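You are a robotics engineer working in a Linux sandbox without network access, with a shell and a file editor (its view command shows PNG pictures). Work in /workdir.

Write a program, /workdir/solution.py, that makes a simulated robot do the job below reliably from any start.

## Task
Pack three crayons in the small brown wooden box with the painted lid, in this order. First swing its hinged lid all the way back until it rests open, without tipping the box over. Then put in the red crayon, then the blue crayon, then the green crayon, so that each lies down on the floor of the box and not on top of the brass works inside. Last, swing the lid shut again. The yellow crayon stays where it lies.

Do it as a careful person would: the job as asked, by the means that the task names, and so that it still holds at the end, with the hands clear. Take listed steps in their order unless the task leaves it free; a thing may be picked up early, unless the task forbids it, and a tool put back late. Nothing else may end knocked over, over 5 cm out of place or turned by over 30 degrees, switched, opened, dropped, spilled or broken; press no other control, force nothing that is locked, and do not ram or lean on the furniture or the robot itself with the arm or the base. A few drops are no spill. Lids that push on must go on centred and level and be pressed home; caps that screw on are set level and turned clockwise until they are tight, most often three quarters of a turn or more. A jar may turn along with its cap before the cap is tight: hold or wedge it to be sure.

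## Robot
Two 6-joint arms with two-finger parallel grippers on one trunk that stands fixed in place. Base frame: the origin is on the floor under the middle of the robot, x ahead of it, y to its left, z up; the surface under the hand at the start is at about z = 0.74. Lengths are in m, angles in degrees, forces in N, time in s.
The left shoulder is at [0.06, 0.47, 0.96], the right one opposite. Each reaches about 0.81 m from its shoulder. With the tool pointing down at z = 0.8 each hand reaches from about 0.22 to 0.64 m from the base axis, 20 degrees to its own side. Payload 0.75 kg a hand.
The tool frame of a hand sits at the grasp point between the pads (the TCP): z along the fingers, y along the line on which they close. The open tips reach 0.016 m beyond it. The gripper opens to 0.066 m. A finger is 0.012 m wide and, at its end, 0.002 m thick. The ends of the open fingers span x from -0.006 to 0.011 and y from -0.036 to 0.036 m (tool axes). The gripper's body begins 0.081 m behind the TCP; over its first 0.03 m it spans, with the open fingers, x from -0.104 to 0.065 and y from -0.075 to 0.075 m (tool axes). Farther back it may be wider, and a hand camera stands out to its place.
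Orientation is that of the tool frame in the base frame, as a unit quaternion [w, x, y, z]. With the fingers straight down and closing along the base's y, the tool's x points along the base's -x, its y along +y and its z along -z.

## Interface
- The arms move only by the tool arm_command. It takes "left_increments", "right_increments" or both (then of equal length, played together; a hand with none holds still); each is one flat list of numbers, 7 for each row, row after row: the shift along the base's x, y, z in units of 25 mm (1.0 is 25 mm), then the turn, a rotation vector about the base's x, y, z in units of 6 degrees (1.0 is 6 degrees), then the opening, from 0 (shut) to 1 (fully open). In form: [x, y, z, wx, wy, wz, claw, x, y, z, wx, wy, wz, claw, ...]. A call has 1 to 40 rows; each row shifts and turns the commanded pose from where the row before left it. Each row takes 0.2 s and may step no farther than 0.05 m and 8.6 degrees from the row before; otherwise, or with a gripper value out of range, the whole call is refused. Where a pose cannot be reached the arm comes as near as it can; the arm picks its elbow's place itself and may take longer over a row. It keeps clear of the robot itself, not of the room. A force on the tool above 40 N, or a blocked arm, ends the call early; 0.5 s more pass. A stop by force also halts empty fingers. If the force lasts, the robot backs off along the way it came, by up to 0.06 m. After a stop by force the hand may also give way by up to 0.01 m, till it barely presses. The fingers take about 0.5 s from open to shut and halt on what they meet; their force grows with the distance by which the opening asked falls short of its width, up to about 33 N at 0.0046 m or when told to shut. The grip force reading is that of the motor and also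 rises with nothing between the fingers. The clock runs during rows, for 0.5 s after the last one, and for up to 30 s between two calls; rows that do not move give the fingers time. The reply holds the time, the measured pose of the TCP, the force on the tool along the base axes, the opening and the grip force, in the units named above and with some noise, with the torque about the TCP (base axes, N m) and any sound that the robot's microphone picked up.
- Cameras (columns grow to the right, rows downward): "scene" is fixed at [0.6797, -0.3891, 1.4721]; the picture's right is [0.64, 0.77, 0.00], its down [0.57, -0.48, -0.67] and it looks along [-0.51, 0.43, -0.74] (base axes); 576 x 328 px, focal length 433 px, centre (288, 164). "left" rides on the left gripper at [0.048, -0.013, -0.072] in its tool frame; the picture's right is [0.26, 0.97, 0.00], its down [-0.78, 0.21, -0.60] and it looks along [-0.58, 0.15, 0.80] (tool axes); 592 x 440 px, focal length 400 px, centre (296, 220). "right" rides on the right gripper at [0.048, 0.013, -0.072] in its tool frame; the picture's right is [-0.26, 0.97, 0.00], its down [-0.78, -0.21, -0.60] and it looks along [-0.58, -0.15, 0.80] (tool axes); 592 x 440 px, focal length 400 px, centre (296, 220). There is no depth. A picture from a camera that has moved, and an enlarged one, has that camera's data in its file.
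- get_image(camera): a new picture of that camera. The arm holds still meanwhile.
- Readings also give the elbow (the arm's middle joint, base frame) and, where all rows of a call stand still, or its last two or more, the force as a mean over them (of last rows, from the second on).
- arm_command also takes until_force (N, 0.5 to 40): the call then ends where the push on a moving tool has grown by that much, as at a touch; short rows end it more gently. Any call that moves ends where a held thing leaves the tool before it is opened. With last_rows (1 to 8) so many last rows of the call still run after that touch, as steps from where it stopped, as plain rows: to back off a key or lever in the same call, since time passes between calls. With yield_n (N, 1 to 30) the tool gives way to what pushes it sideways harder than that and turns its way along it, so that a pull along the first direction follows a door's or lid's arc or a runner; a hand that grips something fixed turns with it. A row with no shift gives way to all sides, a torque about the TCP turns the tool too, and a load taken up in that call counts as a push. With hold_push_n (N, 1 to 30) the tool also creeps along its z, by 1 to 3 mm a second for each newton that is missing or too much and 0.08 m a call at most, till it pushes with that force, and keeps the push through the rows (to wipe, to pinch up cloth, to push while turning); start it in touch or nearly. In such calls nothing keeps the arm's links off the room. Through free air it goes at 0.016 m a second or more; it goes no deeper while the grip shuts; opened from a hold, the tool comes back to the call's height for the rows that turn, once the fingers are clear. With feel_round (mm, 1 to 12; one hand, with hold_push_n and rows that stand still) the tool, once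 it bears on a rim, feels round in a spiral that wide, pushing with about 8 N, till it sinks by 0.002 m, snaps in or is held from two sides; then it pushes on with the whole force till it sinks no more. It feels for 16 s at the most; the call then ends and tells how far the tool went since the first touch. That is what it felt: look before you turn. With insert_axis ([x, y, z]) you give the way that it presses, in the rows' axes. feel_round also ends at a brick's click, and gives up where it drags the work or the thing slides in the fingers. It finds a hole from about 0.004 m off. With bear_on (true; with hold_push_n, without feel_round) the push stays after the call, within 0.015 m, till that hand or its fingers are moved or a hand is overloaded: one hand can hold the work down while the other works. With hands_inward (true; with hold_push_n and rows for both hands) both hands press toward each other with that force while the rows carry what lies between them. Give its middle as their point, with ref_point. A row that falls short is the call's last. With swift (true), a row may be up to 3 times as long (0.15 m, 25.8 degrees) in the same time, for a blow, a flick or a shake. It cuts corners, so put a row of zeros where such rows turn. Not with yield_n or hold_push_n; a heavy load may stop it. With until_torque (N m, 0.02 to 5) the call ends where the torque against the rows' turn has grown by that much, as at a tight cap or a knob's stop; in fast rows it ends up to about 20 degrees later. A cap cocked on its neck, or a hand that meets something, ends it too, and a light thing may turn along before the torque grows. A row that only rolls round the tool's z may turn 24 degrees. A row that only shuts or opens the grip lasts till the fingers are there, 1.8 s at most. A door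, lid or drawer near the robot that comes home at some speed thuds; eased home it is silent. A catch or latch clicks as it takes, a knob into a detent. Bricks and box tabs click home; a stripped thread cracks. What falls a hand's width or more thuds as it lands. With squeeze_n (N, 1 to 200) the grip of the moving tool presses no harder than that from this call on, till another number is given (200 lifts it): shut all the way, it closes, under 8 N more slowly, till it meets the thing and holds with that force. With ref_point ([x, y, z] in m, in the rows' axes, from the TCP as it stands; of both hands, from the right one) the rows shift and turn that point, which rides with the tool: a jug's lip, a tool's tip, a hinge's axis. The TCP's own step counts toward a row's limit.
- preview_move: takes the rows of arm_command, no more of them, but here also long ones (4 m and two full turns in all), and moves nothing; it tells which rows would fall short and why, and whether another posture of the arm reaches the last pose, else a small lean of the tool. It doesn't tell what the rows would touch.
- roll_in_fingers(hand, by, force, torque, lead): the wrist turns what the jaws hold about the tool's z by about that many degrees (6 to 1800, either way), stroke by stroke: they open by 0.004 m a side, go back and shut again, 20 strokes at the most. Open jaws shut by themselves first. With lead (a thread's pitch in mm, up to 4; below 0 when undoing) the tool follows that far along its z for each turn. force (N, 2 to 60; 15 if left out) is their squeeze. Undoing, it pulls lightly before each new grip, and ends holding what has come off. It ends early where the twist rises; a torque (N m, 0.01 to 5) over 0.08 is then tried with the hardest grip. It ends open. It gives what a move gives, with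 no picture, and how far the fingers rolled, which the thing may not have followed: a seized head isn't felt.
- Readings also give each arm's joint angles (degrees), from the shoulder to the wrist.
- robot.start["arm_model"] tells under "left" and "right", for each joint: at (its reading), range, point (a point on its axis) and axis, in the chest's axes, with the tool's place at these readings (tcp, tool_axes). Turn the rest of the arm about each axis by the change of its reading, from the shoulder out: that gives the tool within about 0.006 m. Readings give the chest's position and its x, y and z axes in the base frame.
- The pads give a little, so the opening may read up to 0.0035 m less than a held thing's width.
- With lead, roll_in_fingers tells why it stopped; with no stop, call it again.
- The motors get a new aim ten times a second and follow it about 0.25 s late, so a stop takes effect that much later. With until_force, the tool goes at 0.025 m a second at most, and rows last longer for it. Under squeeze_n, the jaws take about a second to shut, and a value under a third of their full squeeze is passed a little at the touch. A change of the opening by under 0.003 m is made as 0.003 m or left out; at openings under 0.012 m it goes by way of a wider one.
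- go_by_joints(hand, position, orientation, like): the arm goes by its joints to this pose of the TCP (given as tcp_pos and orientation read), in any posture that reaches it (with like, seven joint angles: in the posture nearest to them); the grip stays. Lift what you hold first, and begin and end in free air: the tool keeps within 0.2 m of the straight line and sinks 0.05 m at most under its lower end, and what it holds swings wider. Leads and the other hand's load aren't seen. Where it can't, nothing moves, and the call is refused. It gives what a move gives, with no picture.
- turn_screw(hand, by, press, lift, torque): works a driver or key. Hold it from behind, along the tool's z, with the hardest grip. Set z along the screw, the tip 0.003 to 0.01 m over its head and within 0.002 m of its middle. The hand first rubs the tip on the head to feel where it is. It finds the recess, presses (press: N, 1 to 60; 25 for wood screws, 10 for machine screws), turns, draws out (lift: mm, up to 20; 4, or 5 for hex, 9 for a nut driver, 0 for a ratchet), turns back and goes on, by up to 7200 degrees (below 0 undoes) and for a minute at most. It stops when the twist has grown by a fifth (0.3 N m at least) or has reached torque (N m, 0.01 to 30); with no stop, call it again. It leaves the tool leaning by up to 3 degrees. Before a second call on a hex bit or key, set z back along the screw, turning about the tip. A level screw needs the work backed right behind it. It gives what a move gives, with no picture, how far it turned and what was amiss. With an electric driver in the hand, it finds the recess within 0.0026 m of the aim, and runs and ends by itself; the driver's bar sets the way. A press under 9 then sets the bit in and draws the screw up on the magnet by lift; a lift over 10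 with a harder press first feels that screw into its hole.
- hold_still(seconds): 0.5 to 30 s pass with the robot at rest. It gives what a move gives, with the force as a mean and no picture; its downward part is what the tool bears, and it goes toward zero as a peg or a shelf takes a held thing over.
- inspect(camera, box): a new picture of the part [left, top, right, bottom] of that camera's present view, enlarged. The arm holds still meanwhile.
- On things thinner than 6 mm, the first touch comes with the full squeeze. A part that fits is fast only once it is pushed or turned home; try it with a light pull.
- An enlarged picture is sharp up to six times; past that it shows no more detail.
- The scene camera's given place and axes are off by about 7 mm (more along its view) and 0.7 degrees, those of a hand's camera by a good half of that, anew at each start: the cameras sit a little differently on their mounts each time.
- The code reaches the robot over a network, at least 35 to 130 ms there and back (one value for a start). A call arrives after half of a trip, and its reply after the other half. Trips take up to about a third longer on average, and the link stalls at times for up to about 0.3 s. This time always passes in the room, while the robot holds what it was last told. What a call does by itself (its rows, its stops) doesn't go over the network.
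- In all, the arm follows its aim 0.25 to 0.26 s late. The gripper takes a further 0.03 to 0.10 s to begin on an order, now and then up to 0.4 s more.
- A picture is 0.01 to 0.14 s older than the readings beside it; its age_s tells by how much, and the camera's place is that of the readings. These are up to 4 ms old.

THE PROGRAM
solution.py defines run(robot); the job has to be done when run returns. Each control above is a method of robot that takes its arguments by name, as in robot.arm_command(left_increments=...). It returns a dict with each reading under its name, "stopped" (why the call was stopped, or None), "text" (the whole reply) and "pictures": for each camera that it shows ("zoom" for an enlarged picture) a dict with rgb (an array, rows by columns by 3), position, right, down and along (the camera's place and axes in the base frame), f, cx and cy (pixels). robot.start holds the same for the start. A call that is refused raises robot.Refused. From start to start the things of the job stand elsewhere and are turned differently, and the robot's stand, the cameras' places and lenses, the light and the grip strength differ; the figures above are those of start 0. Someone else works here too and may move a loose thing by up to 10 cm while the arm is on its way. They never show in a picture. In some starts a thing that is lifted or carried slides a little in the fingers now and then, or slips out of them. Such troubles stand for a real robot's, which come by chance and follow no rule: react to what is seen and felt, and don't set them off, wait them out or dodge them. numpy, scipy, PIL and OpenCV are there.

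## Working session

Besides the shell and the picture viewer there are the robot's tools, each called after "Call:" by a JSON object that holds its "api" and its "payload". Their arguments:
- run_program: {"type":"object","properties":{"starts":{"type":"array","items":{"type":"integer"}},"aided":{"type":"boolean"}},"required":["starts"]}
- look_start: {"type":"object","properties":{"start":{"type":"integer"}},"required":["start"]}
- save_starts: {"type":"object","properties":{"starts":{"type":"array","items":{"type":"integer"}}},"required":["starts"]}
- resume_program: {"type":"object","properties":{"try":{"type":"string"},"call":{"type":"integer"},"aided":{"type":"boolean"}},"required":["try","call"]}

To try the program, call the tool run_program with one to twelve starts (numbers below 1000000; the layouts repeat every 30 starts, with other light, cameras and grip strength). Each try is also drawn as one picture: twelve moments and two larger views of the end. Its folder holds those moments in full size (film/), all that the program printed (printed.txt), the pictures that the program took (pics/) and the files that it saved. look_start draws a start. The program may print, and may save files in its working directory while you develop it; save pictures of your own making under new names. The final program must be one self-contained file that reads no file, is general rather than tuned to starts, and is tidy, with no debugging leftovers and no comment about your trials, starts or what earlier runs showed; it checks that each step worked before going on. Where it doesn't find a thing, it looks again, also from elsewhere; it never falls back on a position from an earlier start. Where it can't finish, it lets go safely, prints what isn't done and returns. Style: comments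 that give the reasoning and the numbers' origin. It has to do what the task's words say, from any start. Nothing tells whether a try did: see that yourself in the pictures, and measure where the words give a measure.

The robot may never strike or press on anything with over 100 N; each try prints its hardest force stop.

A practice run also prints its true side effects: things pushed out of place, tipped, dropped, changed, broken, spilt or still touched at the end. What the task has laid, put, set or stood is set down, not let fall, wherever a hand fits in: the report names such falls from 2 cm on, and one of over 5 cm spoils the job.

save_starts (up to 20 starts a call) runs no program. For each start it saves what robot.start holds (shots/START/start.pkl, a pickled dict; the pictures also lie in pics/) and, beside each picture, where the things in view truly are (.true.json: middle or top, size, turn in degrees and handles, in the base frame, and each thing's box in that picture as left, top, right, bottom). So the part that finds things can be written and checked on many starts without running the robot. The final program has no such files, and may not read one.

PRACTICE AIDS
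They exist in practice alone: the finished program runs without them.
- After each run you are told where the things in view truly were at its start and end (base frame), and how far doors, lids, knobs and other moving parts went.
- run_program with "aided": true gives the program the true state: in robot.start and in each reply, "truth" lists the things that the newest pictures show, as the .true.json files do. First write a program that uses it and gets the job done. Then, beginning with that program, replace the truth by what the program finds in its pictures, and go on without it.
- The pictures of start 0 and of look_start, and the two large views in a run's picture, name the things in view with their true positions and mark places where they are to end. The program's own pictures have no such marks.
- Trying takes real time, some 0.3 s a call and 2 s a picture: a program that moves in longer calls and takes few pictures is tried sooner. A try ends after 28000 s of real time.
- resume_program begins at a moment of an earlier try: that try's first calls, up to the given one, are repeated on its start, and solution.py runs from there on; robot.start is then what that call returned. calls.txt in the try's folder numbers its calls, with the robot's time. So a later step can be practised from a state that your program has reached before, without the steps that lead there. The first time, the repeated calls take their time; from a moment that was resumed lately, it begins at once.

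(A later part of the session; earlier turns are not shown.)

```bash
cd /workdir && cat src/p1_geom.py src/p2_edges.py
```

```text
import copy
import itertools

import cv2
import numpy as np
from scipy import ndimage
from scipy.spatial.transform import Rotation

DEG = np.pi / 180
MM = 1e-3
EX, EY, EZ = np.eye(3)
HANDS = ("left", "right")


# ---------------------------------------------------------------------------
# Poses (4 x 4 matrices; all of these also take stacks of them)
# ---------------------------------------------------------------------------

def unit(v):
    v = np.asarray(v, float)
    return v / (np.linalg.norm(v, axis=-1, keepdims=True) + 1e-12)


def length(v):
    return np.linalg.norm(v, axis=-1)


def shift(v):
    v = np.asarray(v, float)
    pose = np.tile(np.eye(4), v.shape[:-1] + (1, 1))
    pose[..., :3, 3] = v
    return pose


def turn(axis, angle=1.0):
    """Rotation about an axis through the origin, or by a rotation vector."""
    v = np.asarray(axis, float) * np.asarray(angle, float)[..., None]
    pose = shift(np.zeros_like(v))
    pose[..., :3, :3] = Rotation.from_rotvec(v.reshape(-1, 3)).as_matrix().reshape(v.shape + (3,))
    return pose


def rotation_vector(pose):
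    flat = Rotation.from_matrix(pose[..., :3, :3].reshape(-1, 3, 3)).as_rotvec()
    return flat.reshape(pose.shape[:-2] + (3,))


def inverse(pose):
    return np.linalg.inv(pose)


def origin(pose):
    return pose[..., :3, 3]


def carry(pose, points):
    """A point (3) or points (n x 3) of a pose's frame, in the frame around it."""
    points = np.asarray(points, float)
    if points.ndim == 1:
        return pose[..., :3, :3] @ points + origin(pose)
    return points @ np.swapaxes(pose[..., :3, :3], -1, -2) + origin(pose)[..., None, :]


def small_motion(six):
    return shift(six[:3]) @ turn(six[3:6])


# ---------------------------------------------------------------------------
# The arm
# ---------------------------------------------------------------------------

# Link lengths and joint ranges as in robot.start["arm_model"].
SHOULDER = {"left": np.array([0.06, 0.47, 0.96]), "right": np.array([0.06, -0.47, 0.96])}
UPPER_ARM, FOREARM, WRIST_TO_TCP = 0.30586, 0.3, 0.19972
ELBOW_KINK = 11.226 * DEG
FULL_OPENING = 0.066
DOWN = turn(EY, np.pi)


def forward(hand, q):
    """Tool pose for waist, shoulder, elbow, forearm roll, wrist pitch and wrist roll."""
    q = np.moveaxis(np.asarray(q, float), -1, 0)
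    upper = UPPER_ARM * np.array([np.sin(ELBOW_KINK), 0, np.cos(ELBOW_KINK)])
    return (shift(SHOULDER[hand]) @ turn(EZ, q[0]) @ turn(EY, q[1]) @ shift(upper)
            @ turn(EY, q[2]) @ shift(FOREARM * EZ) @ turn(EZ, q[3]) @ turn(EY, q[4])
            @ turn(EZ, q[5]) @ shift(WRIST_TO_TCP * EZ))


def joints(hand, tool):
    """The elbow-up solution; out of reach it comes with a straight elbow."""
    wrist = carry(tool, -WRIST_TO_TCP * EZ) - SHOULDER[hand]
    waist = np.arctan2(wrist[..., 1], wrist[..., 0])
    cosine = (length(wrist) ** 2 - UPPER_ARM ** 2 - FOREARM ** 2) / (2 * UPPER_ARM * FOREARM)
    bend = np.arccos(np.clip(cosine, -1, 1))
    upper = (np.arctan2(length(wrist[..., :2]), wrist[..., 2])
             - np.arctan2(FOREARM * np.sin(bend), UPPER_ARM + FOREARM * np.cos(bend)))
    m = turn(EY, -upper - bend) @ turn(EZ, -waist) @ tool
    return np.stack([waist, upper - ELBOW_KINK, bend + ELBOW_KINK,
                     np.arctan2(m[..., 1, 2], m[..., 0, 2]),
                     np.arccos(np.clip(m[..., 2, 2], -1, 1)),
                     np.arctan2(m[..., 2, 1], -m[..., 2, 0])], axis=-1)


def nominal_mount(hand):
    """The hand camera in the tool frame, as the pictures' data give it."""
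    side = 1 if hand == "left" else -1
    along = unit([-0.5768, 0.1530 * side, 0.8024])
    right = unit(np.cross(along, EZ))
    mount = shift([0.0484, -0.0128 * side, -0.0725])
    mount[:3, :3] = np.stack([right, np.cross(along, right), along], axis=1)
    return mount


# ---------------------------------------------------------------------------
# Shapes (sizes measured in calibrated pictures)
# ---------------------------------------------------------------------------

def block(x, y, z):
    """Low and high corner of a cuboid, from three ranges in mm."""
    return np.array([x, y, z], float).T * MM


def corners(cuboid):
    return np.array(list(itertools.product(*cuboid.T)))


def grown(cuboid, by):
    return cuboid + np.array([[-by], [by]])


def lattice(cuboid, counts):
    return np.array(list(itertools.product(*map(np.linspace, *cuboid, counts))))


def distance_to(cuboid, points):
    """Signed distance of points from a cuboid."""
    d = np.maximum(cuboid[0] - points, points - cuboid[1])
    return length(np.maximum(d, 0)) + np.minimum(d.max(-1), 0)


# Box frame: origin on the table under the box's middle, x along the hinge
# towards the crank, y towards the hinge, z up. Lid and tab are given shut.
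TABLE_Z = 0.74
BODY = block((-80, 80), (-55, 55), (0, 70))
HOLLOW = block((-72, 72), (-47, 47), (20, 70))
LID = block((-80.2, 80.2), (-55.2, 55.3), (70.5, 81))
TAB = block((-19.6, 19.6), (-68.2, -55), (74, 79.5))
COMB = block((-49.3, 49.3), (-34.2, -12), (31, 34))
BARREL_AXIS, BARREL_RADIUS, BARREL_HALF = np.array([0, 16.5, 39]) * MM, 11 * MM, 50 * MM
HINGE = np.array([0, 55.2, 69.8]) * MM
LID_OPEN = 100 * DEG
ROUNDING = {"body": 4 * MM, "lid": 4.2 * MM, "tab": 2.4 * MM}

# Crayon frame: origin in its middle, x towards the point.
CRAYON_HALF, CRAYON_RADIUS, CONE_START = 45 * MM, 5 * MM, 31 * MM
BAND = np.array([-31.8, -17.8]) * MM

# The sewing machine, from the table under its middle with y towards its blue head.
MACHINE_BED = block((-90, 90), (-200, 205), (0, 60))
MACHINE_HEAD = block((-45, 45), (73, 145), (135, 255))
MACHINE_FRAME = block((-55, 55), (-200, 145), (60, 265))
MACHINE_LEVER = block((5, 35), (120, 185), (110, 140))

# The robot's own deck (base frame), and a finger from its pad's plane outward (tool frame).
DECK = block((-250, 185), (-620, 620), (780, 835))
FINGER_END = np.array([(8, 0, 16), (-1.8, 0, 16), (8, 2, 16), (-1.8, 2, 16)]) * MM
FINGER_WAIST = np.array([(24, 2, -44), (-23, 5, -44), (20.2, 27.8, -44), (-18, 27.8, -44)]) * MM
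FINGER_ROOT = np.array([(26, 8, -60), (-23, 8, -81), (26, 38, -62), (-18, 42, -81)]) * MM


def lid_pose(angle):
    return shift(HINGE) @ turn(-EX, angle) @ shift(-HINGE)


def on_table(place):
    """The pose for x, y and a turn about the vertical."""
    return shift(place * [1, 1, 0] + TABLE_Z * EZ) @ turn(EZ, place[..., 2])


def crayon_pose(place):
    """The pose for x, y, z, the heading of the point and how far it dips."""
    return shift(place[..., :3]) @ turn(EZ, place[..., 3]) @ turn(EY, place[..., 4])


def crayon_place(pose):
    x, y, z = pose[:3, 0]
    return np.array([*origin(pose), np.arctan2(y, x), np.arctan2(-z, np.hypot(x, y))])


def along_crayon(millimetres):
    return np.outer(millimetres, MM * EX)


def both_fingers(points, opening):
    return [(points + opening / 2 * EY) * [1, side, 1] for side in (-1, 1)]


def gripper_spheres(hand):
    """Centres and radii that cover the gripper behind its fingers (tool frame)."""
    rail = [(x, y, -96, 16) for x in (-8, 20) for y in (-47, -24, 0, 24, 47)]
    rail += [(x, y, z, 2) for x in (-18, 30) for y in (-60, 60) for z in (-83, -110)]
    cameras = [(54, -14 if hand == "left" else 14, -81, 13), (-76, 0, -112, 31), (-42, 0, -125, 25)]
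    wrist = [(0, 0, -135, 34), (0, 0, -168, 36), (-32, 0, -172, 30), (0, 0, -200, 38)]
    return np.array(rail + cameras + wrist) * MM


def elbow(hand, q):
    reach, rise = np.sin(q[..., 1] + ELBOW_KINK), np.cos(q[..., 1] + ELBOW_KINK)
    return SHOULDER[hand] + UPPER_ARM * np.stack(
        [reach * np.cos(q[..., 0]), reach * np.sin(q[..., 0]), rise], axis=-1)


def optimise(score, crowd, spread, rounds=6, bounds=(-np.inf, np.inf), keep=24, brood=16):
    """The best of a crowd of candidates that is bred on with ever smaller steps, and its score."""
    rng = np.random.default_rng(len(crowd))
    values = score(crowd)
    for k in range(rounds):
        best = np.argsort(-values)[:keep]
        young = np.repeat(crowd[best], brood, axis=0)
        young = np.clip(young + rng.normal(size=young.shape) * spread * 0.65 ** k, *bounds)
        crowd, values = np.vstack([crowd[best], young]), np.hstack([values[best], score(young)])
    return crowd[values.argmax()], values.max()


def scatter(low, high, count):
    return np.random.default_rng(count).uniform(low, high, (count, len(low)))


# ---------------------------------------------------------------------------
# Pictures, and fitting the outlines of known shapes to them
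# ---------------------------------------------------------------------------

class View:
    """A picture with its lens. `pose` is the best guess of the camera's true pose."""

    def __init__(self, picture, camera, q=None):
        self.camera, self.q, self.shades = camera, q, {}
        self.rgb = cv2.GaussianBlur(np.asarray(picture["rgb"], np.float32), (0, 0), 0.8)
        self.size = np.array(self.rgb.shape[1::-1])
        self.f = picture["f"]
        self.centre = np.array([picture["cx"], picture["cy"]]) - 0.5
        self.stated = shift(picture["position"])
        axes = np.stack([picture[k] for k in ("right", "down", "along")], axis=1)
        self.stated[:3, :3] = Rotation.from_matrix(axes).as_matrix()
        self.pose = self.stated
        self.hidden = np.zeros(self.rgb.shape[:2], np.uint8)

    def pixels(self, local):
        return local[..., :2] / np.maximum(local[..., 2:], 0.005) * self.f + self.centre

    def project(self, points):
        return self.pixels(carry(inverse(self.pose), points))

    def rays(self, uv):
        xy = (np.asarray(uv, float) - self.centre) / self.f
        return unit(np.concatenate([xy, np.ones_like(xy[..., :1])], -1) @ self.pose[:3, :3].T)

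    def at_height(self, uv, z):
        rays, eye = self.rays(uv), origin(self.pose)
        return eye + rays * (z - eye[2]) / np.minimum(rays[..., 2:], -1e-3)

    def hide(self, local, margin):
        """Mark the convex hull of these points (camera frame) as covered by the robot."""
        hull = cv2.convexHull(np.clip(self.pixels(local), -5000, 5000).astype(np.int32))
        cv2.fillConvexPoly(self.hidden, hull, 1)
        cv2.polylines(self.hidden, [hull], True, 1, 2 * margin)

    def shows(self, uv, border=3):
        inside = ((uv >= border) & (uv <= self.size - 1 - border)).all(-1)
        col, row = np.moveaxis(np.clip(uv, 0, self.size - 1).astype(int), -1, 0)
        return inside & (self.hidden[row, col] == 0)


def sample(image, uv):
    flat = np.clip(uv, -1e4, 1e4).reshape(-1, uv.shape[-2], 2).astype(np.float32)
    values = cv2.remap(image, flat, None, cv2.INTER_LINEAR, borderMode=cv2.BORDER_REPLICATE)
    return values.reshape(uv.shape[:-1] + image.shape[2:])


FINGER_EDGE, WALL_EDGE, LID_EDGE, BRASS_EDGE, STEEL_EDGE, BAND_EDGE = range(6)
WAX_EDGE = {"red": 6, "green": 7, "blue": 8}


def edge_strength(view, uv, normals, kinds, offsets):
    """How well each place along each outward normal looks like that kind of edge."""
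    spots = uv[:, None] + normals[:, None] * offsets[:, None]
    inner = sample(view.rgb, spots - 1.25 * normals[:, None])
    outer = sample(view.rgb, spots + 1.25 * normals[:, None])
    # Scaled so that a step counts about the same in shade as in full light.
    step = (outer - inner) / np.sqrt((inner + outer).mean(-1, keepdims=True) + 20)
    red, green, blue = np.moveaxis(step, -1, 0)
    # A shadow keeps the ratio of green to red, so this step ignores it.
    yellower = 2.5 * (green - red * (inner + outer + 10)[..., 1] / (inner + outer + 15)[..., 0])
    purer = 12 * (inner / (inner.sum(-1, keepdims=True) + 15) - outer / (outer.sum(-1, keepdims=True) + 15))
    strength = np.choose(kinds[:, None], [
        np.maximum(red, green),                    # fingers are darker than all else
        yellower,
        np.maximum(green, 1.3 * (green - blue)),   # the lacquer is dark, or in glare less yellow
        -yellower,
        -0.5 * blue,
        -0.3 * (red + green + blue),
        *np.moveaxis(purer, -1, 0)])
    return np.maximum(strength, 0), view.shows(spots)


def fit_outline(view, outline, mean, cov, tolerance=0.3 * MM):
    """Bayesian fit of a shape's parameters to the edges in a picture.

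    outline(x) samples the visible edges and returns place (the samples' places in
    the camera frame as a function of the parameters), their outward normals in the
    picture, their kinds and their weights. The result is the new mean and covariance,
    the share of samples that met an edge, and the number of those.
    """
    rng = np.random.default_rng(0)
    values, vectors = np.linalg.eigh(cov)
    root = vectors * np.sqrt(np.maximum(values, 0))
    identity = np.eye(len(mean))

    def linearise(z):
        place, normals, kinds, weights = outline(mean + root @ z)
        local = place(mean + root @ z)
        uv = view.pixels(local)
        slope = np.stack([((view.pixels(place(mean + root @ (z + 1e-3 * e))) - uv) * normals).sum(1)
                          for e in identity], axis=1) / 1e-3
        noise = 0.3 ** 2 + (tolerance * view.f / local[:, 2]) ** 2
        return uv, normals, kinds, slope, weights / noise

    def search(z, spread):
        """Particle search, from blurred edges to sharp ones; gives a few distinct optima."""
        uv, normals, kinds, slope, _ = linearise(z)
        if len(uv) < 12:
            return []
        sigma = spread * np.median(length(slope))
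        reach = int(np.clip(4 * sigma, 6, 110))
        strength, _ = edge_strength(view, uv, normals, kinds, np.arange(-reach, reach + 1.0))
        strength = strength / (strength + 0.7)
        basis = np.linalg.svd(slope, full_matrices=False)[2][:7]
        crowd = spread * 1.2 * rng.normal(size=(3000, len(basis))) @ basis
        blur = max(sigma / 3, 1.0)
        while True:
            bell = np.exp(-0.5 * (np.arange(-int(3 * blur), int(3 * blur) + 1) / blur) ** 2)
            wide = np.exp(ndimage.grey_dilation(np.log(strength + 0.02), structure=np.log(bell)[None]))
            index = np.clip(np.rint(crowd @ slope.T).astype(int) + reach, 0, 2 * reach)
            score = wide[np.arange(len(uv)), index].mean(1) - 0.002 * ((z + crowd) ** 2).sum(1)
            crowd = crowd[np.argsort(-score)[:60]]
            if blur <= 1.0:
                break
            blur = max(blur * 0.6, 1.0)
            seen = slope @ basis.T
            leeway = np.linalg.inv(seen.T @ seen / len(uv) / (0.6 * blur) ** 2
                                   + np.eye(len(basis)) / (0.5 * spread) ** 2)
            steps = rng.normal(size=(1440, len(basis))) @ np.linalg.cholesky(leeway).T @ basis
            crowd = np.vstack([crowd, np.repeat(crowd, 24, axis=0) + steps])
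        return [z + crowd[0]]

    def polish(z):
        """Robust Gauss-Newton steps onto the nearest strong edges."""
        for width in (2.5, 1.5, 1.0, 1.0):
            uv, normals, kinds, slope, weights = linearise(z)
            if len(uv) < 12:
                return mean, cov, 0.0, 0
            offsets = np.arange(-3 * width, 3 * width + 0.1, 0.2)
            strength, shown = edge_strength(view, uv, normals, kinds, offsets)
            peak = (strength == ndimage.maximum_filter1d(strength, 9, axis=1)) & shown
            peak[:, [0, -1]] = False
            merit = strength * peak * np.exp(-0.5 * (offsets / (1.5 * width)) ** 2)
            miss, found = offsets[merit.argmax(1)], merit.max(1) > 0.35
            step = np.zeros_like(z)
            for _ in range(4):
                w = weights * found / (1 + ((miss - slope @ step) / width) ** 2) ** 2
                information = identity + slope.T @ (slope * w[:, None])
                step = np.linalg.solve(information, slope.T @ (w * miss) - z)
            z = z + step
        met = found & (np.abs(miss - slope @ step) < 1.5)
        return mean + root @ z, root @ np.linalg.inv(information) @ root.T, met.mean(), met.sum()

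    starts = search(np.zeros(len(mean)), 1.0)
    # A large first step slides the samples along their edges, so search once more from there.
    starts += [z for first in list(starts) for z in search(first, 0.5)]
    return max((polish(z) for z in starts), key=lambda fit: fit[2], default=(mean, cov, 0.0, 0))


def outward_normals(view, local, along, outward):
    """Picture normals of edges that run `along` and face `outward` (camera frame)."""
    uv = view.pixels(local)
    tangent = unit(view.pixels(local + 1e-4 * along) - uv)
    normals = np.stack([tangent[:, 1], -tangent[:, 0]], axis=1)
    facing = ((view.pixels(local + 1e-4 * outward) - uv) * normals).sum(1)
    return normals * np.where(facing < 0, -1, 1)[:, None]


def rod_side(a, b, radius, eye, towards, spacing):
    """Samples on that silhouette line of a rod which lies on the side `towards`."""
    count = max(3, int(length(b - a) / spacing))
    side = unit(np.cross(b - a, a - eye))
    side *= 1 if side @ towards > 0 else -1
    points = a + np.outer((np.arange(count) + 0.5) / count, b - a) + radius * side
    return np.hstack([points, np.tile([*unit(b - a), *side], (count, 1))])


def cuboid_silhouette(cuboid, radius, eye, spacing):
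    """Silhouette lines of a cuboid with rounded edges: rows of point, direction, outward."""
    core = grown(cuboid, -radius)
    lines = []
    for axis, i, j in itertools.product(range(3), (0, 1), (0, 1)):
        u, v = (axis + 1) % 3, (axis + 2) % 3
        ends = core.copy()
        ends[:, u], ends[:, v] = core[i, u], core[j, v]
        out_u, out_v = 2 * i - 1, 2 * j - 1
        if ((eye[u] - cuboid[i, u]) * out_u > 0) != ((eye[v] - cuboid[j, v]) * out_v > 0):
            towards = np.eye(3)[u] * out_u + np.eye(3)[v] * out_v
            lines.append(rod_side(*ends, radius, eye, towards, spacing))
    return lines


def blocked_by(cuboid, eye, points, beyond=1.0):
    """Whether the sight lines to these points (or so much farther) pass through a cuboid."""
    low, high = ((corner - eye) / (points - eye + 1e-12) for corner in cuboid)
    enter, leave = np.minimum(low, high).max(-1), np.maximum(low, high).min(-1)
    return (enter < leave) & (enter < beyond) & (leave > 0)


def seen_inside_box(eye, lid_angle, points):
    """Whether points in the box can be seen past its rim and lid (all in the box frame)."""
    at_rim = points + (eye - points) * (HOLLOW[1, 2] - points[..., 2:]) / (eye[2] - points[..., 2:])
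    to_lid = inverse(lid_pose(lid_angle))
    return (((np.abs(at_rim[..., :2]) < HOLLOW[1, :2] + MM).all(-1) | (points[..., 2] > HOLLOW[1, 2]))
            & ~blocked_by(LID, carry(to_lid, eye), carry(to_lid, points))
            & ~blocked_by(TAB, carry(to_lid, eye), carry(to_lid, points)))


def box_outline(view, box_in_camera, lid_angle):
    """The box's outline for fit_outline; both arguments are functions of the parameters."""

    def outline(x):
        pose, lid = box_in_camera(x), lid_pose(lid_angle(x))
        eye = origin(inverse(pose))
        lid_eye = carry(inverse(lid), eye)
        barrel = BARREL_AXIS + np.outer([-1, 1], (BARREL_HALF - 3 * MM) * EX)
        across = np.cross(EX, BARREL_AXIS - eye)
        parts = [
            (WALL_EDGE, False, cuboid_silhouette(BODY, ROUNDING["body"], eye, 4 * MM)),
            (LID_EDGE, True, cuboid_silhouette(LID, ROUNDING["lid"], lid_eye, 4 * MM)),
            (BRASS_EDGE, True, cuboid_silhouette(TAB, ROUNDING["tab"], lid_eye, 2 * MM)),
            (BRASS_EDGE, False, [rod_side(*barrel, BARREL_RADIUS, eye, s * across, 6 * MM)
                                 for s in (-1, 1)]),
            # The comb's rear edge is broken up by its teeth.
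            (STEEL_EDGE, False, [line for line in cuboid_silhouette(COMB, 0, eye, 2.5 * MM)
                                 if line[:, 1].min() < COMB[1, 1] - MM and abs(line[0, 5]) < 0.5])]
        # Errors along one line are alike, so a line counts as three samples at most.
        rows = np.vstack([np.hstack([line, np.tile([kind, on_lid, min(0.25, 3 / len(line))],
                                                   (len(line), 1))])
                          for kind, on_lid, lines in parts for line in lines])
        kinds, on_lid = rows[:, 9].astype(int), rows[:, 10:11] > 0
        points, along, outward = (np.where(on_lid, moved, own) for own, moved in (
            (rows[:, :3], carry(lid, rows[:, :3])),
            (rows[:, 3:6], rows[:, 3:6] @ lid[:3, :3].T), (rows[:, 6:9], rows[:, 6:9] @ lid[:3, :3].T)))

        # Wood in front of wood shows no edge, so such samples need a clear view beyond as well.
        beside = points + 1.5 * MM * outward
        beside_lid = carry(inverse(lid), beside)
        wood = (kinds == WALL_EDGE) | (kinds == LID_EDGE)
        depth = np.where(wood, 9.0, 0.995)
        clear = ~(blocked_by(BODY, eye, beside, depth) | blocked_by(LID, lid_eye, beside_lid, depth)
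                  | blocked_by(TAB, lid_eye, beside_lid, depth))
        works = ~wood & ~on_lid[:, 0]
        keep = np.where(works, seen_inside_box(eye, lid_angle(x), beside), clear)
        local = carry(pose, points)
        keep &= view.shows(view.pixels(local), 5) & (local[:, 2] > 0.03)
        own, moves = rows[keep, :3], on_lid[keep]

        def place(y):
            return carry(box_in_camera(y), np.where(moves, carry(lid_pose(lid_angle(y)), own), own))

        normals = outward_normals(view, local[keep], along[keep] @ pose[:3, :3].T,
                                  outward[keep] @ pose[:3, :3].T)
        return place, normals, kinds[keep], rows[keep, 11]

    return outline


def rigid_outline(view, in_camera, edges, seen=lambda x, points: True):
    """An outline for fit_outline; edges(eye) lists the kind and the samples of each line."""

    def outline(x):
        pose = in_camera(x)
        rows = np.vstack([np.hstack([line, np.tile([kind, min(0.5, 3 / len(line))], (len(line), 1))])
                          for kind, line in edges(origin(inverse(pose)))])
        local = carry(pose, rows[:, :3])
        keep = view.shows(view.pixels(local), 4) & (local[:, 2] > 0.03) & seen(x, rows[:, :3])
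        rows = rows[keep]
        normals = outward_normals(view, local[keep], rows[:, 3:6] @ pose[:3, :3].T,
                                  rows[:, 6:9] @ pose[:3, :3].T)
        return lambda y: carry(in_camera(y), rows[:, :3]), normals, rows[:, 9].astype(int), rows[:, 10]

    return outline


def finger_edges(eye):
    """The three edges of each fully open finger that its camera sees against the room."""
    lines = np.array([[(8.4, 2.86, 14), (15.14, 17.05, -19), (0, 1000, 0)],
                      [(6.5, 0, 16), (-0.3, 0, 16), (0, 0, 1000)],
                      [(-2.5, 0.2, 14), (-15.92, 3.84, -24), (0, -1000, 0)]]) * MM
    for (a, b, outward), side in itertools.product(lines, (-1, 1)):
        a, b = ((end + FULL_OPENING / 2 * EY) * [1, side, 1] for end in (a, b))
        yield FINGER_EDGE, rod_side(a, b, 0, eye, outward * [1, side, 1], length(b - a) / 14.5)


def crayon_edges(colour, eye):
    """A crayon's flanks, its cone, the rim of its blunt end and the borders of its paper band."""
    facing, wax = unit(eye * [0, 1, 1]), WAX_EDGE[colour]
    across = np.cross(EX, facing)
    for side in (across, -across):
        for a, b in ((-CRAYON_HALF + 2 * MM, BAND[0] - 2 * MM), (BAND[1] + 3 * MM, CONE_START - 2 * MM)):
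            yield wax, rod_side(a * EX, b * EX, CRAYON_RADIUS, eye, side, 2 * MM)
        yield wax, rod_side(34 * MM * EX + 4 * MM * side, 44 * MM * EX + 1.2 * MM * side,
                            0, eye, side, 2 * MM)
    arc = unit(facing + np.outer(np.linspace(-0.7, 0.7, 7), across))
    rim = -1 if eye[0] < -CRAYON_HALF else 1
    for kind, x, way, half in ((BAND_EDGE, BAND[0], -1, 1), (BAND_EDGE, BAND[1], 1, 1),
                               (wax, -CRAYON_HALF, -1, 0.9 * rim)):
        yield kind, np.hstack([x * EX + half * CRAYON_RADIUS * arc, np.cross(EX, arc),
                               np.tile(way * EX, (len(arc), 1))])
```

```bash
cd /workdir && cat src/p3_find.py src/p4_belief.py
```

```text
# ---------------------------------------------------------------------------
# Finding things by their colours
# ---------------------------------------------------------------------------

# Range of hue in degrees and least saturation. In balanced pictures the table's hue
# is 27 to 32 and that of the box 14 to 20, or down to -10 where the window glares on it.
SHADES = {"lacquer": (-30, 23.5, 0.07), "table": (24, 37, 0.2), "brass": (40, 70, 0.12),
          "red": (-22, 10, 0.42), "blue": (198, 250, 0.3), "green": (75, 165, 0.25),
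          "yellow": (37, 62, 0.4), "enamel": (165, 215, 0.09)}


def ramp(x, low, high):
    return np.clip((x - low) / (high - low), 0, 1)


def green_gain(rgb):
    """The gain on green that brings the table's hue to 30 degrees; None if little table shows."""
    red, green, blue = np.moveaxis(rgb[::3, ::3], -1, 0)
    hue = 60 * (green - blue) / np.maximum(red - blue, 1)
    wood = (blue < 0.7 * red) & (blue > 0.25 * red) & (red > 70) & (red < 245) & (np.abs(hue - 32) < 10)
    return np.median((red + blue)[wood] / 2 / green[wood]) if wood.mean() > 0.08 else None


def shade_map(view, name):
    """How much each pixel has that shade, from 0 to 1; "pale" is the log of the least channel."""
    if name not in view.shades:
        hue, saturation, value = cv2.split(cv2.cvtColor(view.rgb, cv2.COLOR_RGB2HSV))
        if name == "pale":
            shade = np.log(view.rgb.min(-1) + 10)
        elif name == "white":
            shade = ramp(saturation, 0.25, 0.15) * ramp(value, 60, 100)
        else:
            low, high, least = SHADES[name]
            # Wood turns yellower in the shade, where it is also more saturated.
            hue = hue - 13 * (saturation - 0.55) - (low + high) / 2
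            shade = (ramp((high - low) / 2 - np.abs((hue + 180) % 360 - 180), -2.5, 2.5)
                     * ramp(saturation, 0.7 * least, 1.3 * least) * ramp(saturation * value, 6, 16))
        view.shades[name] = shade.astype(np.float32)
    return view.shades[name]


def evidence(view, name, points, chance, counts=True):
    """Mean excess of a shade over chance at these points; unseen points say nothing."""
    uv = view.project(points)
    return ((sample(shade_map(view, name), uv) - chance) * (view.shows(uv, 1) & counts)).mean(-1)


def halo(view, poses, name, cuboid, gap):
    """Evidence of a shade just outside a cuboid's silhouette."""
    outer = grown(cuboid, gap)
    points = lattice(outer, (5, 5, 3))
    points = points[(np.isclose(points, outer[0]) | np.isclose(points, outer[1])).sum(1) >= 2]
    eyes = carry(inverse(poses), origin(view.pose))[:, None]
    return evidence(view, name, carry(poses, points), 0.1, ~blocked_by(grown(cuboid, gap / 3), eyes, points))


def find_machine(views):
    """The pose of the sewing machine, the one tall thing next to the work, or None."""
    head = lattice(grown(MACHINE_HEAD, -10 * MM), (3, 3, 3))
    white = np.vstack([lattice(block((-82, 82), (-180, 197), (60, 60)), (2, 8, 1)),
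                       lattice(block((-25, 25), (-170, 30), (230, 230)), (2, 4, 1))])

    def score(places):
        poses = on_table(places)
        return sum(evidence(view, "enamel", carry(poses, head), 0.3)
                   - halo(view, poses, "enamel", MACHINE_HEAD, 20 * MM)
                   + 0.5 * evidence(view, "white", carry(poses, white), 0.6)
                   - evidence(view, "table", carry(poses, white), 0)
                   + halo(view, poses, "table", MACHINE_BED, 20 * MM) for view in views)

    place, value = optimise(score, scatter([0.3, -0.8, -np.pi], [0.9, 0.8, np.pi], 8000),
                            [0.04, 0.04, 0.3], rounds=7, keep=40)
    return on_table(place) if value > 0.55 else None


def box_score(view, poses, lid_angle):
    """How much a picture looks like the box in each of these poses: about 0.7 at best."""
    walls = lattice(grown(BODY, -6 * MM), (5, 4, 2))
    walls = walls[(np.abs(walls[:, :2]) > 0.8 * BODY[1, :2]).any(1)]
    plain = np.vstack([lattice(block((-72, 72), (-47, -36), (80, 80)), (6, 2, 1)),
                       lattice(block((-8, 22), (-15, 47), (80, 80)), (2, 4, 1))])
    flowers = np.array([(-60, 37, 81), (-72, 15, 81), (-60, -8, 81), (-37, 28, 81), (-50, 3, 81)]) * MM
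    tab = lattice(block((-16, 16), (-65, -59), (78, 78)), (6, 2, 1))
    lids, shut = poses @ lid_pose(lid_angle), lid_angle < 20 * DEG
    wood = np.concatenate([carry(poses, walls), carry(lids, plain)], axis=1)
    around = np.array([BODY[0], LID[1]]) if shut else BODY
    marks = (-evidence(view, "lacquer", carry(lids, flowers), 0.5) if shut
             else evidence(view, "brass", carry(poses, BARREL_AXIS + along_crayon(range(-40, 41, 20))), 0.2))
    body = (evidence(view, "lacquer", wood, 0.25) - 0.4 * evidence(view, "red", wood, 0)
            + 0.3 * evidence(view, "white", carry(lids, plain), 0)   # glare can bleach the whole lid
            - halo(view, poses, "lacquer", around, 12 * MM))
    return body + ramp(body, 0, 0.2) * (0.2 * halo(view, poses, "table", around, 12 * MM) + 0.15 * marks
                                        + 0.2 * evidence(view, "brass", carry(lids, tab), 0.3))


def find_box(views, lid_angle):
    """The box's most likely x, y and turn within the arms' reach, and its score."""
    def score(places):
        return sum(box_score(view, on_table(places), lid_angle) for view in views)

    place, _ = optimise(score, scatter([0.2, -0.5, -np.pi], [0.8, 0.5, np.pi], 4000), [0.02, 0.02, 0.4], 2)
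    return optimise(score, place + scatter([-0.035, -0.035, -np.pi], [0.035, 0.035, np.pi], 3000),
                    [0.006, 0.006, 0.12], keep=40)


def crayon_score(view, colour, poses, seen=None):
    """How much a picture looks like a crayon in each of these poses: 1 at best, 0 if unseen."""
    wax = along_crayon([-42, -37, -13, -6, 1, 8, 15, 22, 29, 35, 40])
    band = along_crayon([-28, -25, -22])
    axis = carry(poses, np.vstack([wax, band, along_crayon([-53, -60, 52, 59])]))
    across = unit(np.cross(poses[:, :3, 0], origin(poses) - origin(view.pose)))[:, None]
    flanks = [axis[:, 1:12:2] + side * 11 * MM * across for side in (-1, 1)]
    points = np.concatenate([axis, *flanks], axis=1)
    uv = view.project(points)
    shown = view.shows(uv, 1) & (seen(points) if seen else True)
    shade, pale = sample(shade_map(view, colour), uv), sample(shade_map(view, "pale"), uv)
    on_wax, on_band, outside = slice(0, 11), slice(11, 14), slice(14, None)
    wax_pale = (pale * shown)[:, on_wax].sum(1) / np.maximum(shown[:, on_wax].sum(1), 1)
    paper = ramp(pale[:, on_band] - wax_pale[:, None], 0.2, 1.0) * (1 - 0.5 * shade[:, on_band])
    coloured = ((shade - 0.35) * shown)[:, on_wax].mean(1)
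    return (coloured + np.clip(coloured, 0, 0.5) * ((paper - 0.3) * shown[:, on_band]).mean(1)
            - 0.8 * (shade * shown)[:, outside].mean(1))


def find_crayon_on_table(view, colour):
    """The place (as for crayon_pose) and score of the best match within the arms' reach."""
    rows, columns = np.nonzero((shade_map(view, colour) > 0.5) & (view.hidden == 0))
    spots = view.at_height(np.stack([columns, rows], axis=1), TABLE_Z + CRAYON_RADIUS)
    spots = spots[distance_to(block((150, 800), (-600, 600), (0, 1000)), spots) < 0]
    if len(spots) < 8:
        return None, 0.0
    # One seed for each 6 mm of table, so that a near blotch cannot crowd out a far crayon.
    spots = spots[np.unique(np.rint(spots / (6 * MM)), axis=0, return_index=True)[1]]
    spots = spots[::1 + len(spots) // 1200]
    seeds = np.array([[*spot, heading, 0] for spot in spots for heading in np.arange(24) * 15 * DEG])
    around = lattice(block((-40, 40), (-20, 20), (-5, -5)), (4, 2, 1))

    def score(places):
        # The cloth's flowers and leaves have the crayons' colours too, but no table around them.
        poses = crayon_pose(places)
        return crayon_score(view, colour, poses) + 0.4 * evidence(view, "table", carry(poses, around), 1)

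    return optimise(score, seeds, [4 * MM, 4 * MM, 0, 7 * DEG, 0], keep=60)


# ---------------------------------------------------------------------------
# One Kalman estimate of the cameras' and arms' errors and of where things are
# ---------------------------------------------------------------------------

# What is left of an arm's error after constant joint offsets; it fades over
# about this much joint travel.
STRAY = np.array([1.5 * MM] * 3 + [0.35 * DEG] * 3)
STRAY_TRAVEL = 60 * DEG


class Belief:
    def __init__(self):
        # The spreads are those that the robot's description gives.
        spreads = {"scene": [7 * MM, 7 * MM, 12 * MM] + [0.6 * DEG] * 3,
                   "box": [0] * 3, "lid": [0], "crayon": [0] * 5}
        for hand in HANDS:
            spreads[hand, "mount"] = [4 * MM] * 3 + [0.35 * DEG] * 3
            spreads[hand, "joints"] = np.array([1, 1, 1.2, 2.5, 2.5, 3]) * DEG
            spreads[hand, "stray"] = STRAY
        ends = np.cumsum([len(spread) for spread in spreads.values()])
        self.part = {name: slice(end - len(spreads[name]), end) for name, end in zip(spreads, ends)}
        self.mean = np.zeros(ends[-1])
        self.cov = np.diag(np.concatenate(list(spreads.values())) ** 2)
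        self.last_q = {}

    def get(self, name, x=None):
        return (self.mean if x is None else x)[self.part[name]]

    def reset(self, name, value, spread):
        part = self.part[name]
        self.mean[part], self.cov[part], self.cov[:, part] = value, 0, 0
        self.loosen(name, spread)

    def loosen(self, name, spread):
        self.cov[self.part[name], self.part[name]] += np.diag(np.square(spread))

    def copy(self):
        return copy.deepcopy(self)

    def arm_moved(self, hand, q):
        kept = np.exp(-length(q - self.last_q.get(hand, q)) / STRAY_TRAVEL)
        part, self.last_q[hand] = self.part[hand, "stray"], q
        self.mean[part] *= kept
        self.cov[part] *= kept
        self.cov[:, part] *= kept
        self.loosen((hand, "stray"), STRAY * np.sqrt(1 - kept ** 2))

    def tool(self, hand, q, x=None):
        """Where the tool truly is at these joint readings."""
        return forward(hand, q + self.get((hand, "joints"), x)) @ small_motion(self.get((hand, "stray"), x))

    def readings(self, hand, tool):
        """The joint readings at which the tool truly is in this pose."""
        stray = small_motion(self.get((hand, "stray")))
        return joints(hand, tool @ inverse(stray)) - self.get((hand, "joints"))

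    def mount(self, hand, x=None):
        return nominal_mount(hand) @ small_motion(self.get((hand, "mount"), x))

    def camera(self, view, x=None):
        if view.camera == "scene":
            return view.stated @ small_motion(self.get("scene", x))
        return self.tool(view.camera, view.q, x) @ self.mount(view.camera, x)

    def box(self, x=None):
        return on_table(self.get("box", x))

    def lid(self, x=None):
        return self.get("lid", x)[0]

    def absorb(self, view, outline, tolerance=0.3 * MM, least=0.5):
        """Update from a picture if enough of the outline fits; gives the share that does."""
        mean, cov, share, count = fit_outline(view, outline, self.mean, self.cov, tolerance)
        if share < least or count < 15:
            return 0.0
        self.mean, self.cov = mean, cov
        return share

    def see_fingers(self, view):
        outline = rigid_outline(view, lambda x: inverse(self.mount(view.camera, x)), finger_edges)
        return self.absorb(view, outline, 0.05 * MM, 0.6)

    def see_box(self, view):
        return self.absorb(view, box_outline(view, lambda x: inverse(self.camera(view, x)) @ self.box(x),
                                             self.lid), 0.45 * MM)

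    def see_crayon(self, view, colour, frame=lambda x: np.eye(4), seen=None):
        """The crayon's place counts in the given frame; seen tells which base points show."""
        def pose(x):
            return frame(x) @ crayon_pose(self.get("crayon", x))

        return self.absorb(view, rigid_outline(
            view, lambda x: inverse(self.camera(view, x)) @ pose(x), lambda eye: crayon_edges(colour, eye),
            lambda x, points: seen(carry(pose(x), points)) if seen else True), 0.4 * MM, 0.4)


def mask_fingers(view, mount, opening):
    for finger in both_fingers(np.vstack([FINGER_END, FINGER_WAIST, FINGER_ROOT]), opening):
        view.hide(carry(inverse(mount), finger), 3)


def mask_robot(view, postures):
    """Mark what the deck and the arms (hand: joint angles) cover in a scene picture."""
    to_camera, cube = inverse(view.pose), corners(block((-1, 1), (-1, 1), (-1, 1))) / MM

    def cover(points):
        local = carry(to_camera, points)
        if (local[:, 2] > 0.05).any():
            view.hide(local[local[:, 2] > 0.05], 2)

    cover(lattice(DECK, (8, 20, 2)))
    for hand, q in postures.items():
        tool = forward(hand, q)
        for finger in both_fingers(np.vstack([FINGER_END, FINGER_ROOT]), FULL_OPENING):
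            cover(carry(tool, np.vstack([finger, finger * [1, 0, 1]])))
        for *centre, radius in gripper_spheres(hand):
            cover(carry(tool, centre + 0.85 * radius * cube))
        for end in (SHOULDER[hand], carry(tool, -WRIST_TO_TCP * EZ)):
            cover(np.vstack([spot + 25 * MM * cube for spot in np.linspace(end, elbow(hand, q), 6)]))
```

```bash
cd /workdir && cat src/p5_plan.py dev/ut.py dev/t_plan.py
```

```text
# ---------------------------------------------------------------------------
# Planning. Every limit adds a risk of exp(-room to spare / scale), so a sum of
# risks under about 1 keeps all of them; matters of taste are added to that sum.
# ---------------------------------------------------------------------------

LONGEST_REACH = 0.600   # shoulder to wrist; beyond it the elbow is too straight to steer
JOINT_LOW = np.array([-120, -60, 0, -130, 14, -170]) * DEG
JOINT_HIGH = np.array([120, 68, 165, 130, 123, 170]) * DEG
CLUTTER_Z, TALL_CLUTTER_Z = TABLE_Z + 0.06, TABLE_Z + 0.25   # wool and trays; the lantern
WALL_LINE = block((-76, 76), (-51, 51), (-1000, 1000))
WORKS = block((-50, 50), (-34, 6), (20, 34))
CRANK = block((80, 118), (0, 35), (5, 55))
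FINGER_POINTS = np.vstack([FINGER_END + part * (FINGER_WAIST - FINGER_END)
                           for part in (0, 0.1, 0.2, 0.33, 0.47, 0.63, 0.8, 1)] + [FINGER_ROOT])
PAD_MIDDLE, PAD_HALF, PAD_END = 3.1 * MM, 4.9 * MM, 16 * MM
TAB_OPENING, CRAYON_OPENING, RELEASE_OPENING = 0.060, 0.026, 0.017


def danger(spare, scale):
    """exp(-spare / scale), continued as a straight line once the limit is well passed."""
    x = -np.asarray(spare) / scale
    return np.exp(np.minimum(x, 2)) * (1 + np.maximum(x - 2, 0))


def distance_to_box(points):
    """Distance from the walls, floor, works and crank (box frame)."""
    x, y, z = np.moveaxis(points, -1, 0)
    line = distance_to(WALL_LINE, points)
    wall = np.hypot(line, np.maximum(z - BODY[1, 2] + 4 * MM, 0)) - 4 * MM
    floor = np.where(line < 0, z - HOLLOW[0, 2], 1)
    barrel = np.maximum(np.hypot(y - BARREL_AXIS[1], z - BARREL_AXIS[2]) - BARREL_RADIUS - MM,
                        np.abs(x) - BARREL_HALF)
    return np.minimum.reduce([wall, floor, barrel, distance_to(WORKS, points), distance_to(CRANK, points)])


def distance_to_crayon(pose, points):
    return distance_to(block((-42, 40), (0, 0), (0, 0)), carry(inverse(pose), points)) - CRAYON_RADIUS


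class Room:
    """What an arm must keep clear of: the box, the sewing machine, crayons, and clutter."""

    def __init__(self, box, lid_angle, machine, crayons, spots=()):
        self.box, self.lid_angle, self.machine, self.crayons = box, lid_angle, machine, list(crayons)
        self.spots = np.array([origin(pose)[:2] for pose in [box, *self.crayons, *spots]])

    def risk(self, hand, tools, opening, lid_angle=None, wary=0.0, held=None, low=False):
        """The risk of each tool pose. With lid_angle the fingers hold the tab, with low
        they may go down to the table; wary widens all margins; held is a crayon in the tool."""
        shape = tools.shape[:-2]
        tools = tools.reshape(-1, 4, 4)
        q, wrist = joints(hand, tools), carry(tools, -WRIST_TO_TCP * EZ)
        total = (danger(LONGEST_REACH - length(wrist - SHOULDER[hand]), 7 * MM)
                 + danger(np.minimum(q - JOINT_LOW, JOINT_HIGH - q).min(1), 4 * DEG))
        near = total < 20
        total[~near] += 200
        if near.any():
            angles, wary = (np.broadcast_to(value, shape).ravel()[near] for value in
                            (self.lid_angle if lid_angle is None else lid_angle, wary))
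            spheres = gripper_spheres(hand)
            forearm = np.linspace(wrist[near], elbow(hand, q[near]), 7, axis=1)[:, 1:-1]
            body = np.concatenate([carry(tools[near], spheres[:, :3]), forearm], axis=1)
            fingers = np.vstack(both_fingers(FINGER_POINTS, opening))
            if held is not None:
                fingers = np.vstack([fingers, carry(held, along_crayon([-48, 0, 20, 48]) + CRAYON_RADIUS * EZ)])
            total[near] += np.minimum(200, self._contact_risk(
                carry(tools[near], fingers), body, np.append(spheres[:, 3], [0.04] * 5),
                angles, lid_angle is not None, wary, low))
        return total.reshape(shape)

    def _contact_risk(self, fingers, body, radii, angles, on_tab, wary, low):
        def gaps(frame, distance):
            return (distance(carry(frame, fingers)).min(1) - wary,
                    (distance(carry(frame, body)) - radii).min(1) - wary)

        def from_cuboids(*cuboids):
            return lambda points: np.minimum.reduce([distance_to(c, points) for c in cuboids])

        to_box = inverse(self.box)
        finger_gap, body_gap = gaps(to_box, distance_to_box)
        risk = danger(finger_gap + MM, 2 * MM) + danger(body_gap - 3 * MM, 4 * MM)
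        finger_gap, body_gap = gaps(inverse(lid_pose(angles)) @ to_box, from_cuboids(*[LID, TAB][:2 - on_tab]))
        risk += danger(finger_gap + MM, 1.2 * MM if on_tab else 2 * MM) + danger(body_gap - 3 * MM, 4 * MM)
        risk += danger(np.minimum(*gaps(np.eye(4), from_cuboids(DECK))) - 8 * MM, 5 * MM)
        if self.machine is not None:
            machine = from_cuboids(MACHINE_FRAME, MACHINE_LEVER, MACHINE_BED - 15 * MM * EZ)
            risk += danger(np.minimum(*gaps(inverse(self.machine), machine)) - 12 * MM, 8 * MM)
        lowest = fingers[..., 2].min(1) - wary
        for pose in self.crayons if lowest.min() < CLUTTER_Z else ():
            risk += danger(distance_to_crayon(pose, fingers).min(1) - wary, 2 * MM)
        risk += danger(lowest - (TABLE_Z - 10 * MM if low else TABLE_Z + 15 * MM), 2 * MM)
        # Away from the things of the job nothing was surveyed, so the hand stays high there.
        away = length(body[:, :-5, None, :2] - self.spots).min(-1)
        ceiling = np.clip(CLUTTER_Z - 0.02 + away - 0.22, CLUTTER_Z - 0.02, TALL_CLUTTER_Z)
        return risk + danger((body[:, :-5, 2] - radii[:-5] - ceiling).min(1) - wary, 5 * MM)


def plan(cost, low, high, count=3000, rounds=8, keep=24):
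    """The parameters within these bounds that cost least, and their cost."""
    low, high = np.array(low, float), np.array(high, float)
    best, value = optimise(lambda p: -cost(p), scatter(low, high, count), 0.15 * (high - low),
                           rounds, (low, high), keep, 12)
    return best, -value


def backed_off(tool, by):
    return tool @ shift(-np.multiply.outer(by, EZ))


def plan_route(room, hand, start, goal, opening, held=None):
    """Joint angles along a safe way between two postures, and its risk."""
    steps = np.linspace(0, 1, 21)
    # The straight way in joint space, bent by two humps whose sizes are searched for.
    humps = np.stack([np.interp(steps, [0, 0.25, 0.75, 1], peak) for peak in ([0, 1, 0, 0], [0, 0, 1, 0])], 1)
    ends = origin(forward(hand, [start, goal]))

    def route(p):
        bends = np.zeros((len(p), 2, 6))
        bends[..., [0, 1, 2, 4]] = p.reshape(-1, 2, 4)
        return start + np.outer(steps, goal - start) + humps @ bends

    def risk(p):
        tools = forward(hand, route(p))
        wary = np.minimum(0.25 * length(origin(tools)[..., None, :] - ends).min(-1), 0.025)
        risks = room.risk(hand, tools, opening, wary=wary, held=held)
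        return np.maximum(risks - np.maximum(risks[:, :1] * (1 - steps) ** 3, risks[:, -1:] * steps ** 3), 0).max(1)

    bends = np.zeros(8)
    if risk(bends[None])[0] > 0.3:
        most = np.array([20, 35, 35, 30] * 2) * DEG
        bends, _ = plan(lambda p: risk(p) + 0.3 * length(p), -most, most, 150, 5, 5)
    return route(bends[None])[0], risk(bends[None])[0]


def plan_view(room, hand, lens, points, q, distance=0.22, seen=None, unlike=()):
    """A tool pose whose camera sees these points past its open fingers.

    lens is a view whose pose is the camera's mount; seen(eyes) gives the share of the
    points that shows from there; unlike lists camera places to keep away from.
    """
    middle = points.mean(0)

    def tools(p):
        turned = turn(p[:, :3] * [1, 1, 0]) @ turn(EZ, p[:, 2]) @ DOWN
        aim = origin(lens.pose) + lens.rays(p[:, 3:5] * lens.size) * p[:, 5:]
        return shift(middle) @ turned @ shift(-aim)

    def cost(p):
        poses = tools(p)
        eyes = origin(poses @ lens.pose)
        missed = 1 - lens.shows(lens.project(carry(inverse(poses), points)), 25).mean(1)
        return (room.risk(hand, poses, FULL_OPENING, wary=15 * MM) + 4 * missed
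                + (4 * (1 - seen(eyes)) if seen else 0) + 2 * np.log(p[:, 5] / distance) ** 2
                + sum(danger(length(unit(eyes - middle) - unit(eye - middle)), 0.25) for eye in unlike)
                + 0.06 * length(joints(hand, poses) - q))

    best, value = plan(cost, [-0.9, -0.9, -4, 0.35, 0.15, 0.7 * distance],
                       [0.9, 0.9, 4, 0.65, 0.6, 1.6 * distance], 2000, 6, 12)
    return tools(best[None])[0], value


# The spot on each side of the tab that the pads should cover: near its free end,
# so that the fingertips clear the lid while the tab swivels between them.
TAB_SIDES = np.array([(-20, -65, 76.5), (20, -65, 76.5)]) * MM


def tab_grip(box, flip, p, angles):
    """Tool poses for pitch, roll, yaw and the tab's place on the pads (x, z) at these lid angles."""
    tab = carry(lid_pose(angles), TAB_SIDES.mean(0))
    turned = turn(EX, p[..., 0]) @ turn(EY, p[..., 1]) @ turn(EZ, p[..., 2] + flip * np.pi / 2) @ DOWN
    return box @ shift(tab) @ turned @ shift(-p[..., 3:4] * EX - p[..., 4:5] * EZ)


def plan_swing(room, hand, start, end):
    """How to swing the lid by its tab: tools(box pose, lid angles), and the cost."""
    steps = np.linspace(0, 1, 6)
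    angles = start + (end - start) * steps

    def tools(flip, p, box, at):
        part = np.clip((np.asarray(at) - start) / (end - start), 0, 1)[..., None]
        return tab_grip(box, flip, p[..., :5] * (1 - part) + p[..., 5:] * part, at)

    def cost(flip, p):
        poses = tools(flip, p[:, None], room.box, angles)
        sides = carry(inverse(poses) @ room.box @ lid_pose(angles), TAB_SIDES)
        depth = PAD_END - sides[..., 2]
        on_pad = np.minimum(depth, PAD_HALF + 0.25 * depth - np.abs(sides[..., 0] - PAD_MIDDLE))
        askew = length((sides[..., 0, :] - sides[..., 1, :])[..., ::2]) / (20 * MM)
        ends = np.concatenate([poses[:, ::5], backed_off(poses[:, ::5], 0.035)], axis=1)
        return ((room.risk(hand, poses, 0.042, angles) + danger(on_pad.min(-1) - MM, 1.5 * MM)).max(1)
                + 0.5 * room.risk(hand, ends, TAB_OPENING, np.tile(angles[::5], 2)).max(1)
                + (askew ** 2).mean(1) + 0.03 * (p[:, 0] ** 2 + p[:, 5] ** 2))

    low, high = [-75 * DEG, -35 * DEG, -20 * DEG, 0, -3 * MM], [75 * DEG, 35 * DEG, 20 * DEG, 6 * MM, 13 * MM]
    options = [(*plan(lambda p: cost(flip, p), low * 2, high * 2, 1500, 10, 16), flip) for flip in (-1, 1)]
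    best, value, flip = min(options, key=lambda option: option[1])
    print('   ',hand,flip,round(value,2),(best*([1/DEG]*3+[1000]*2+[1/DEG]*3+[1000]*2)).round()) #DEV
    return lambda box, at: tools(flip, best, box, at), value
import sys; sys.path.insert(0,'/workdir/dev')
import sol
from sol import *
import pickle,json,time
from PIL import Image
np.set_printoptions(suppress=True,linewidth=220,precision=4)
def readpose(o,h):
    w,x,y,z=o[h+'_orientation']; T=shift(o[h+'_tcp_pos']); T[:3,:3]=Rotation.from_quat([x,y,z,w]).as_matrix(); return T
def things(s): return json.load(open(f'/workdir/shots/{s}/pics/000_scene.true.json'))['things']
def truebox(T):
    b=[t for t in T if t['name']=='music box'][0]
    return shift([*b['centre'][:2],0.74])@turn(EZ,b['yaw']*DEG)
def draw(view,outline,x,im=None,col=None):
    if im is None: im=np.clip(view.rgb,0,255).astype(np.uint8).copy()
    place,n,k,w=outline(x); uv=view.pixels(place(x))
    for p,kk in zip(uv,k): cv2.circle(im,tuple((p*16).astype(int)),14,col or [(255,0,255),(0,255,255),(0,0,255),(255,0,0),(0,255,0),(0,255,0),(0,255,0)][kk],-1,cv2.LINE_AA,4)
    return im
def label(im,t): cv2.putText(im,t,(3,14),0,0.5,(0,0,0),3,cv2.LINE_AA); cv2.putText(im,t,(3,14),0,0.5,(255,255,0),1,cv2.LINE_AA); return im
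def tile(ims,cols,sc=1,out='/workdir/tmp/a.png'):
    ims=[cv2.resize(i,None,fx=sc,fy=sc,interpolation=cv2.INTER_AREA if sc<1 else cv2.INTER_CUBIC) for i in ims]
    h=max(i.shape[0] for i in ims); w=max(i.shape[1] for i in ims); W=np.zeros((h*((len(ims)+cols-1)//cols),w*cols,3),np.uint8)
    for k,i in enumerate(ims): W[k//cols*h:k//cols*h+i.shape[0],k%cols*w:k%cols*w+i.shape[1]]=i if i.ndim==3 else i[...,None]
    Image.fromarray(W).save(out)
def start(s): return pickle.load(open(f'/workdir/shots/{s}/start.pkl','rb'))
def truth(s):
    s%=30; T=things(s)
    C=[shift(t['centre'])@turn(EZ,(t['yaw']+90)*DEG) for t in T if t['name']=='wax crayon']
    if s==3: C.append(shift([.445,.445,.745])@turn(EZ,45*DEG)@shift([-.078-.222,-.715+.635,0])@turn(EZ,np.pi))
    return dict(zip(('red','blue','green','yellow'),C),box=truebox(T),machine=C[3]@turn(EZ,np.pi)@shift([.222,-.635,-.005]))
from ut import *
for s in eval(sys.argv[1]):
    tr=truth(s); room=Room(tr['box'],0,tr['machine'],[tr[c] for c in('red','blue','green','yellow')]); t=time.time()
    print(s,[round(length((origin(tr['box'])-SHOULDER[h])[:2]),2).item() for h in HANDS])
    for h in HANDS:
        if length((origin(tr['box'])-SHOULDER[h])[:2])<.76: plan_swing(room,h,0,LID_OPEN)
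print(time.time()-t)
```

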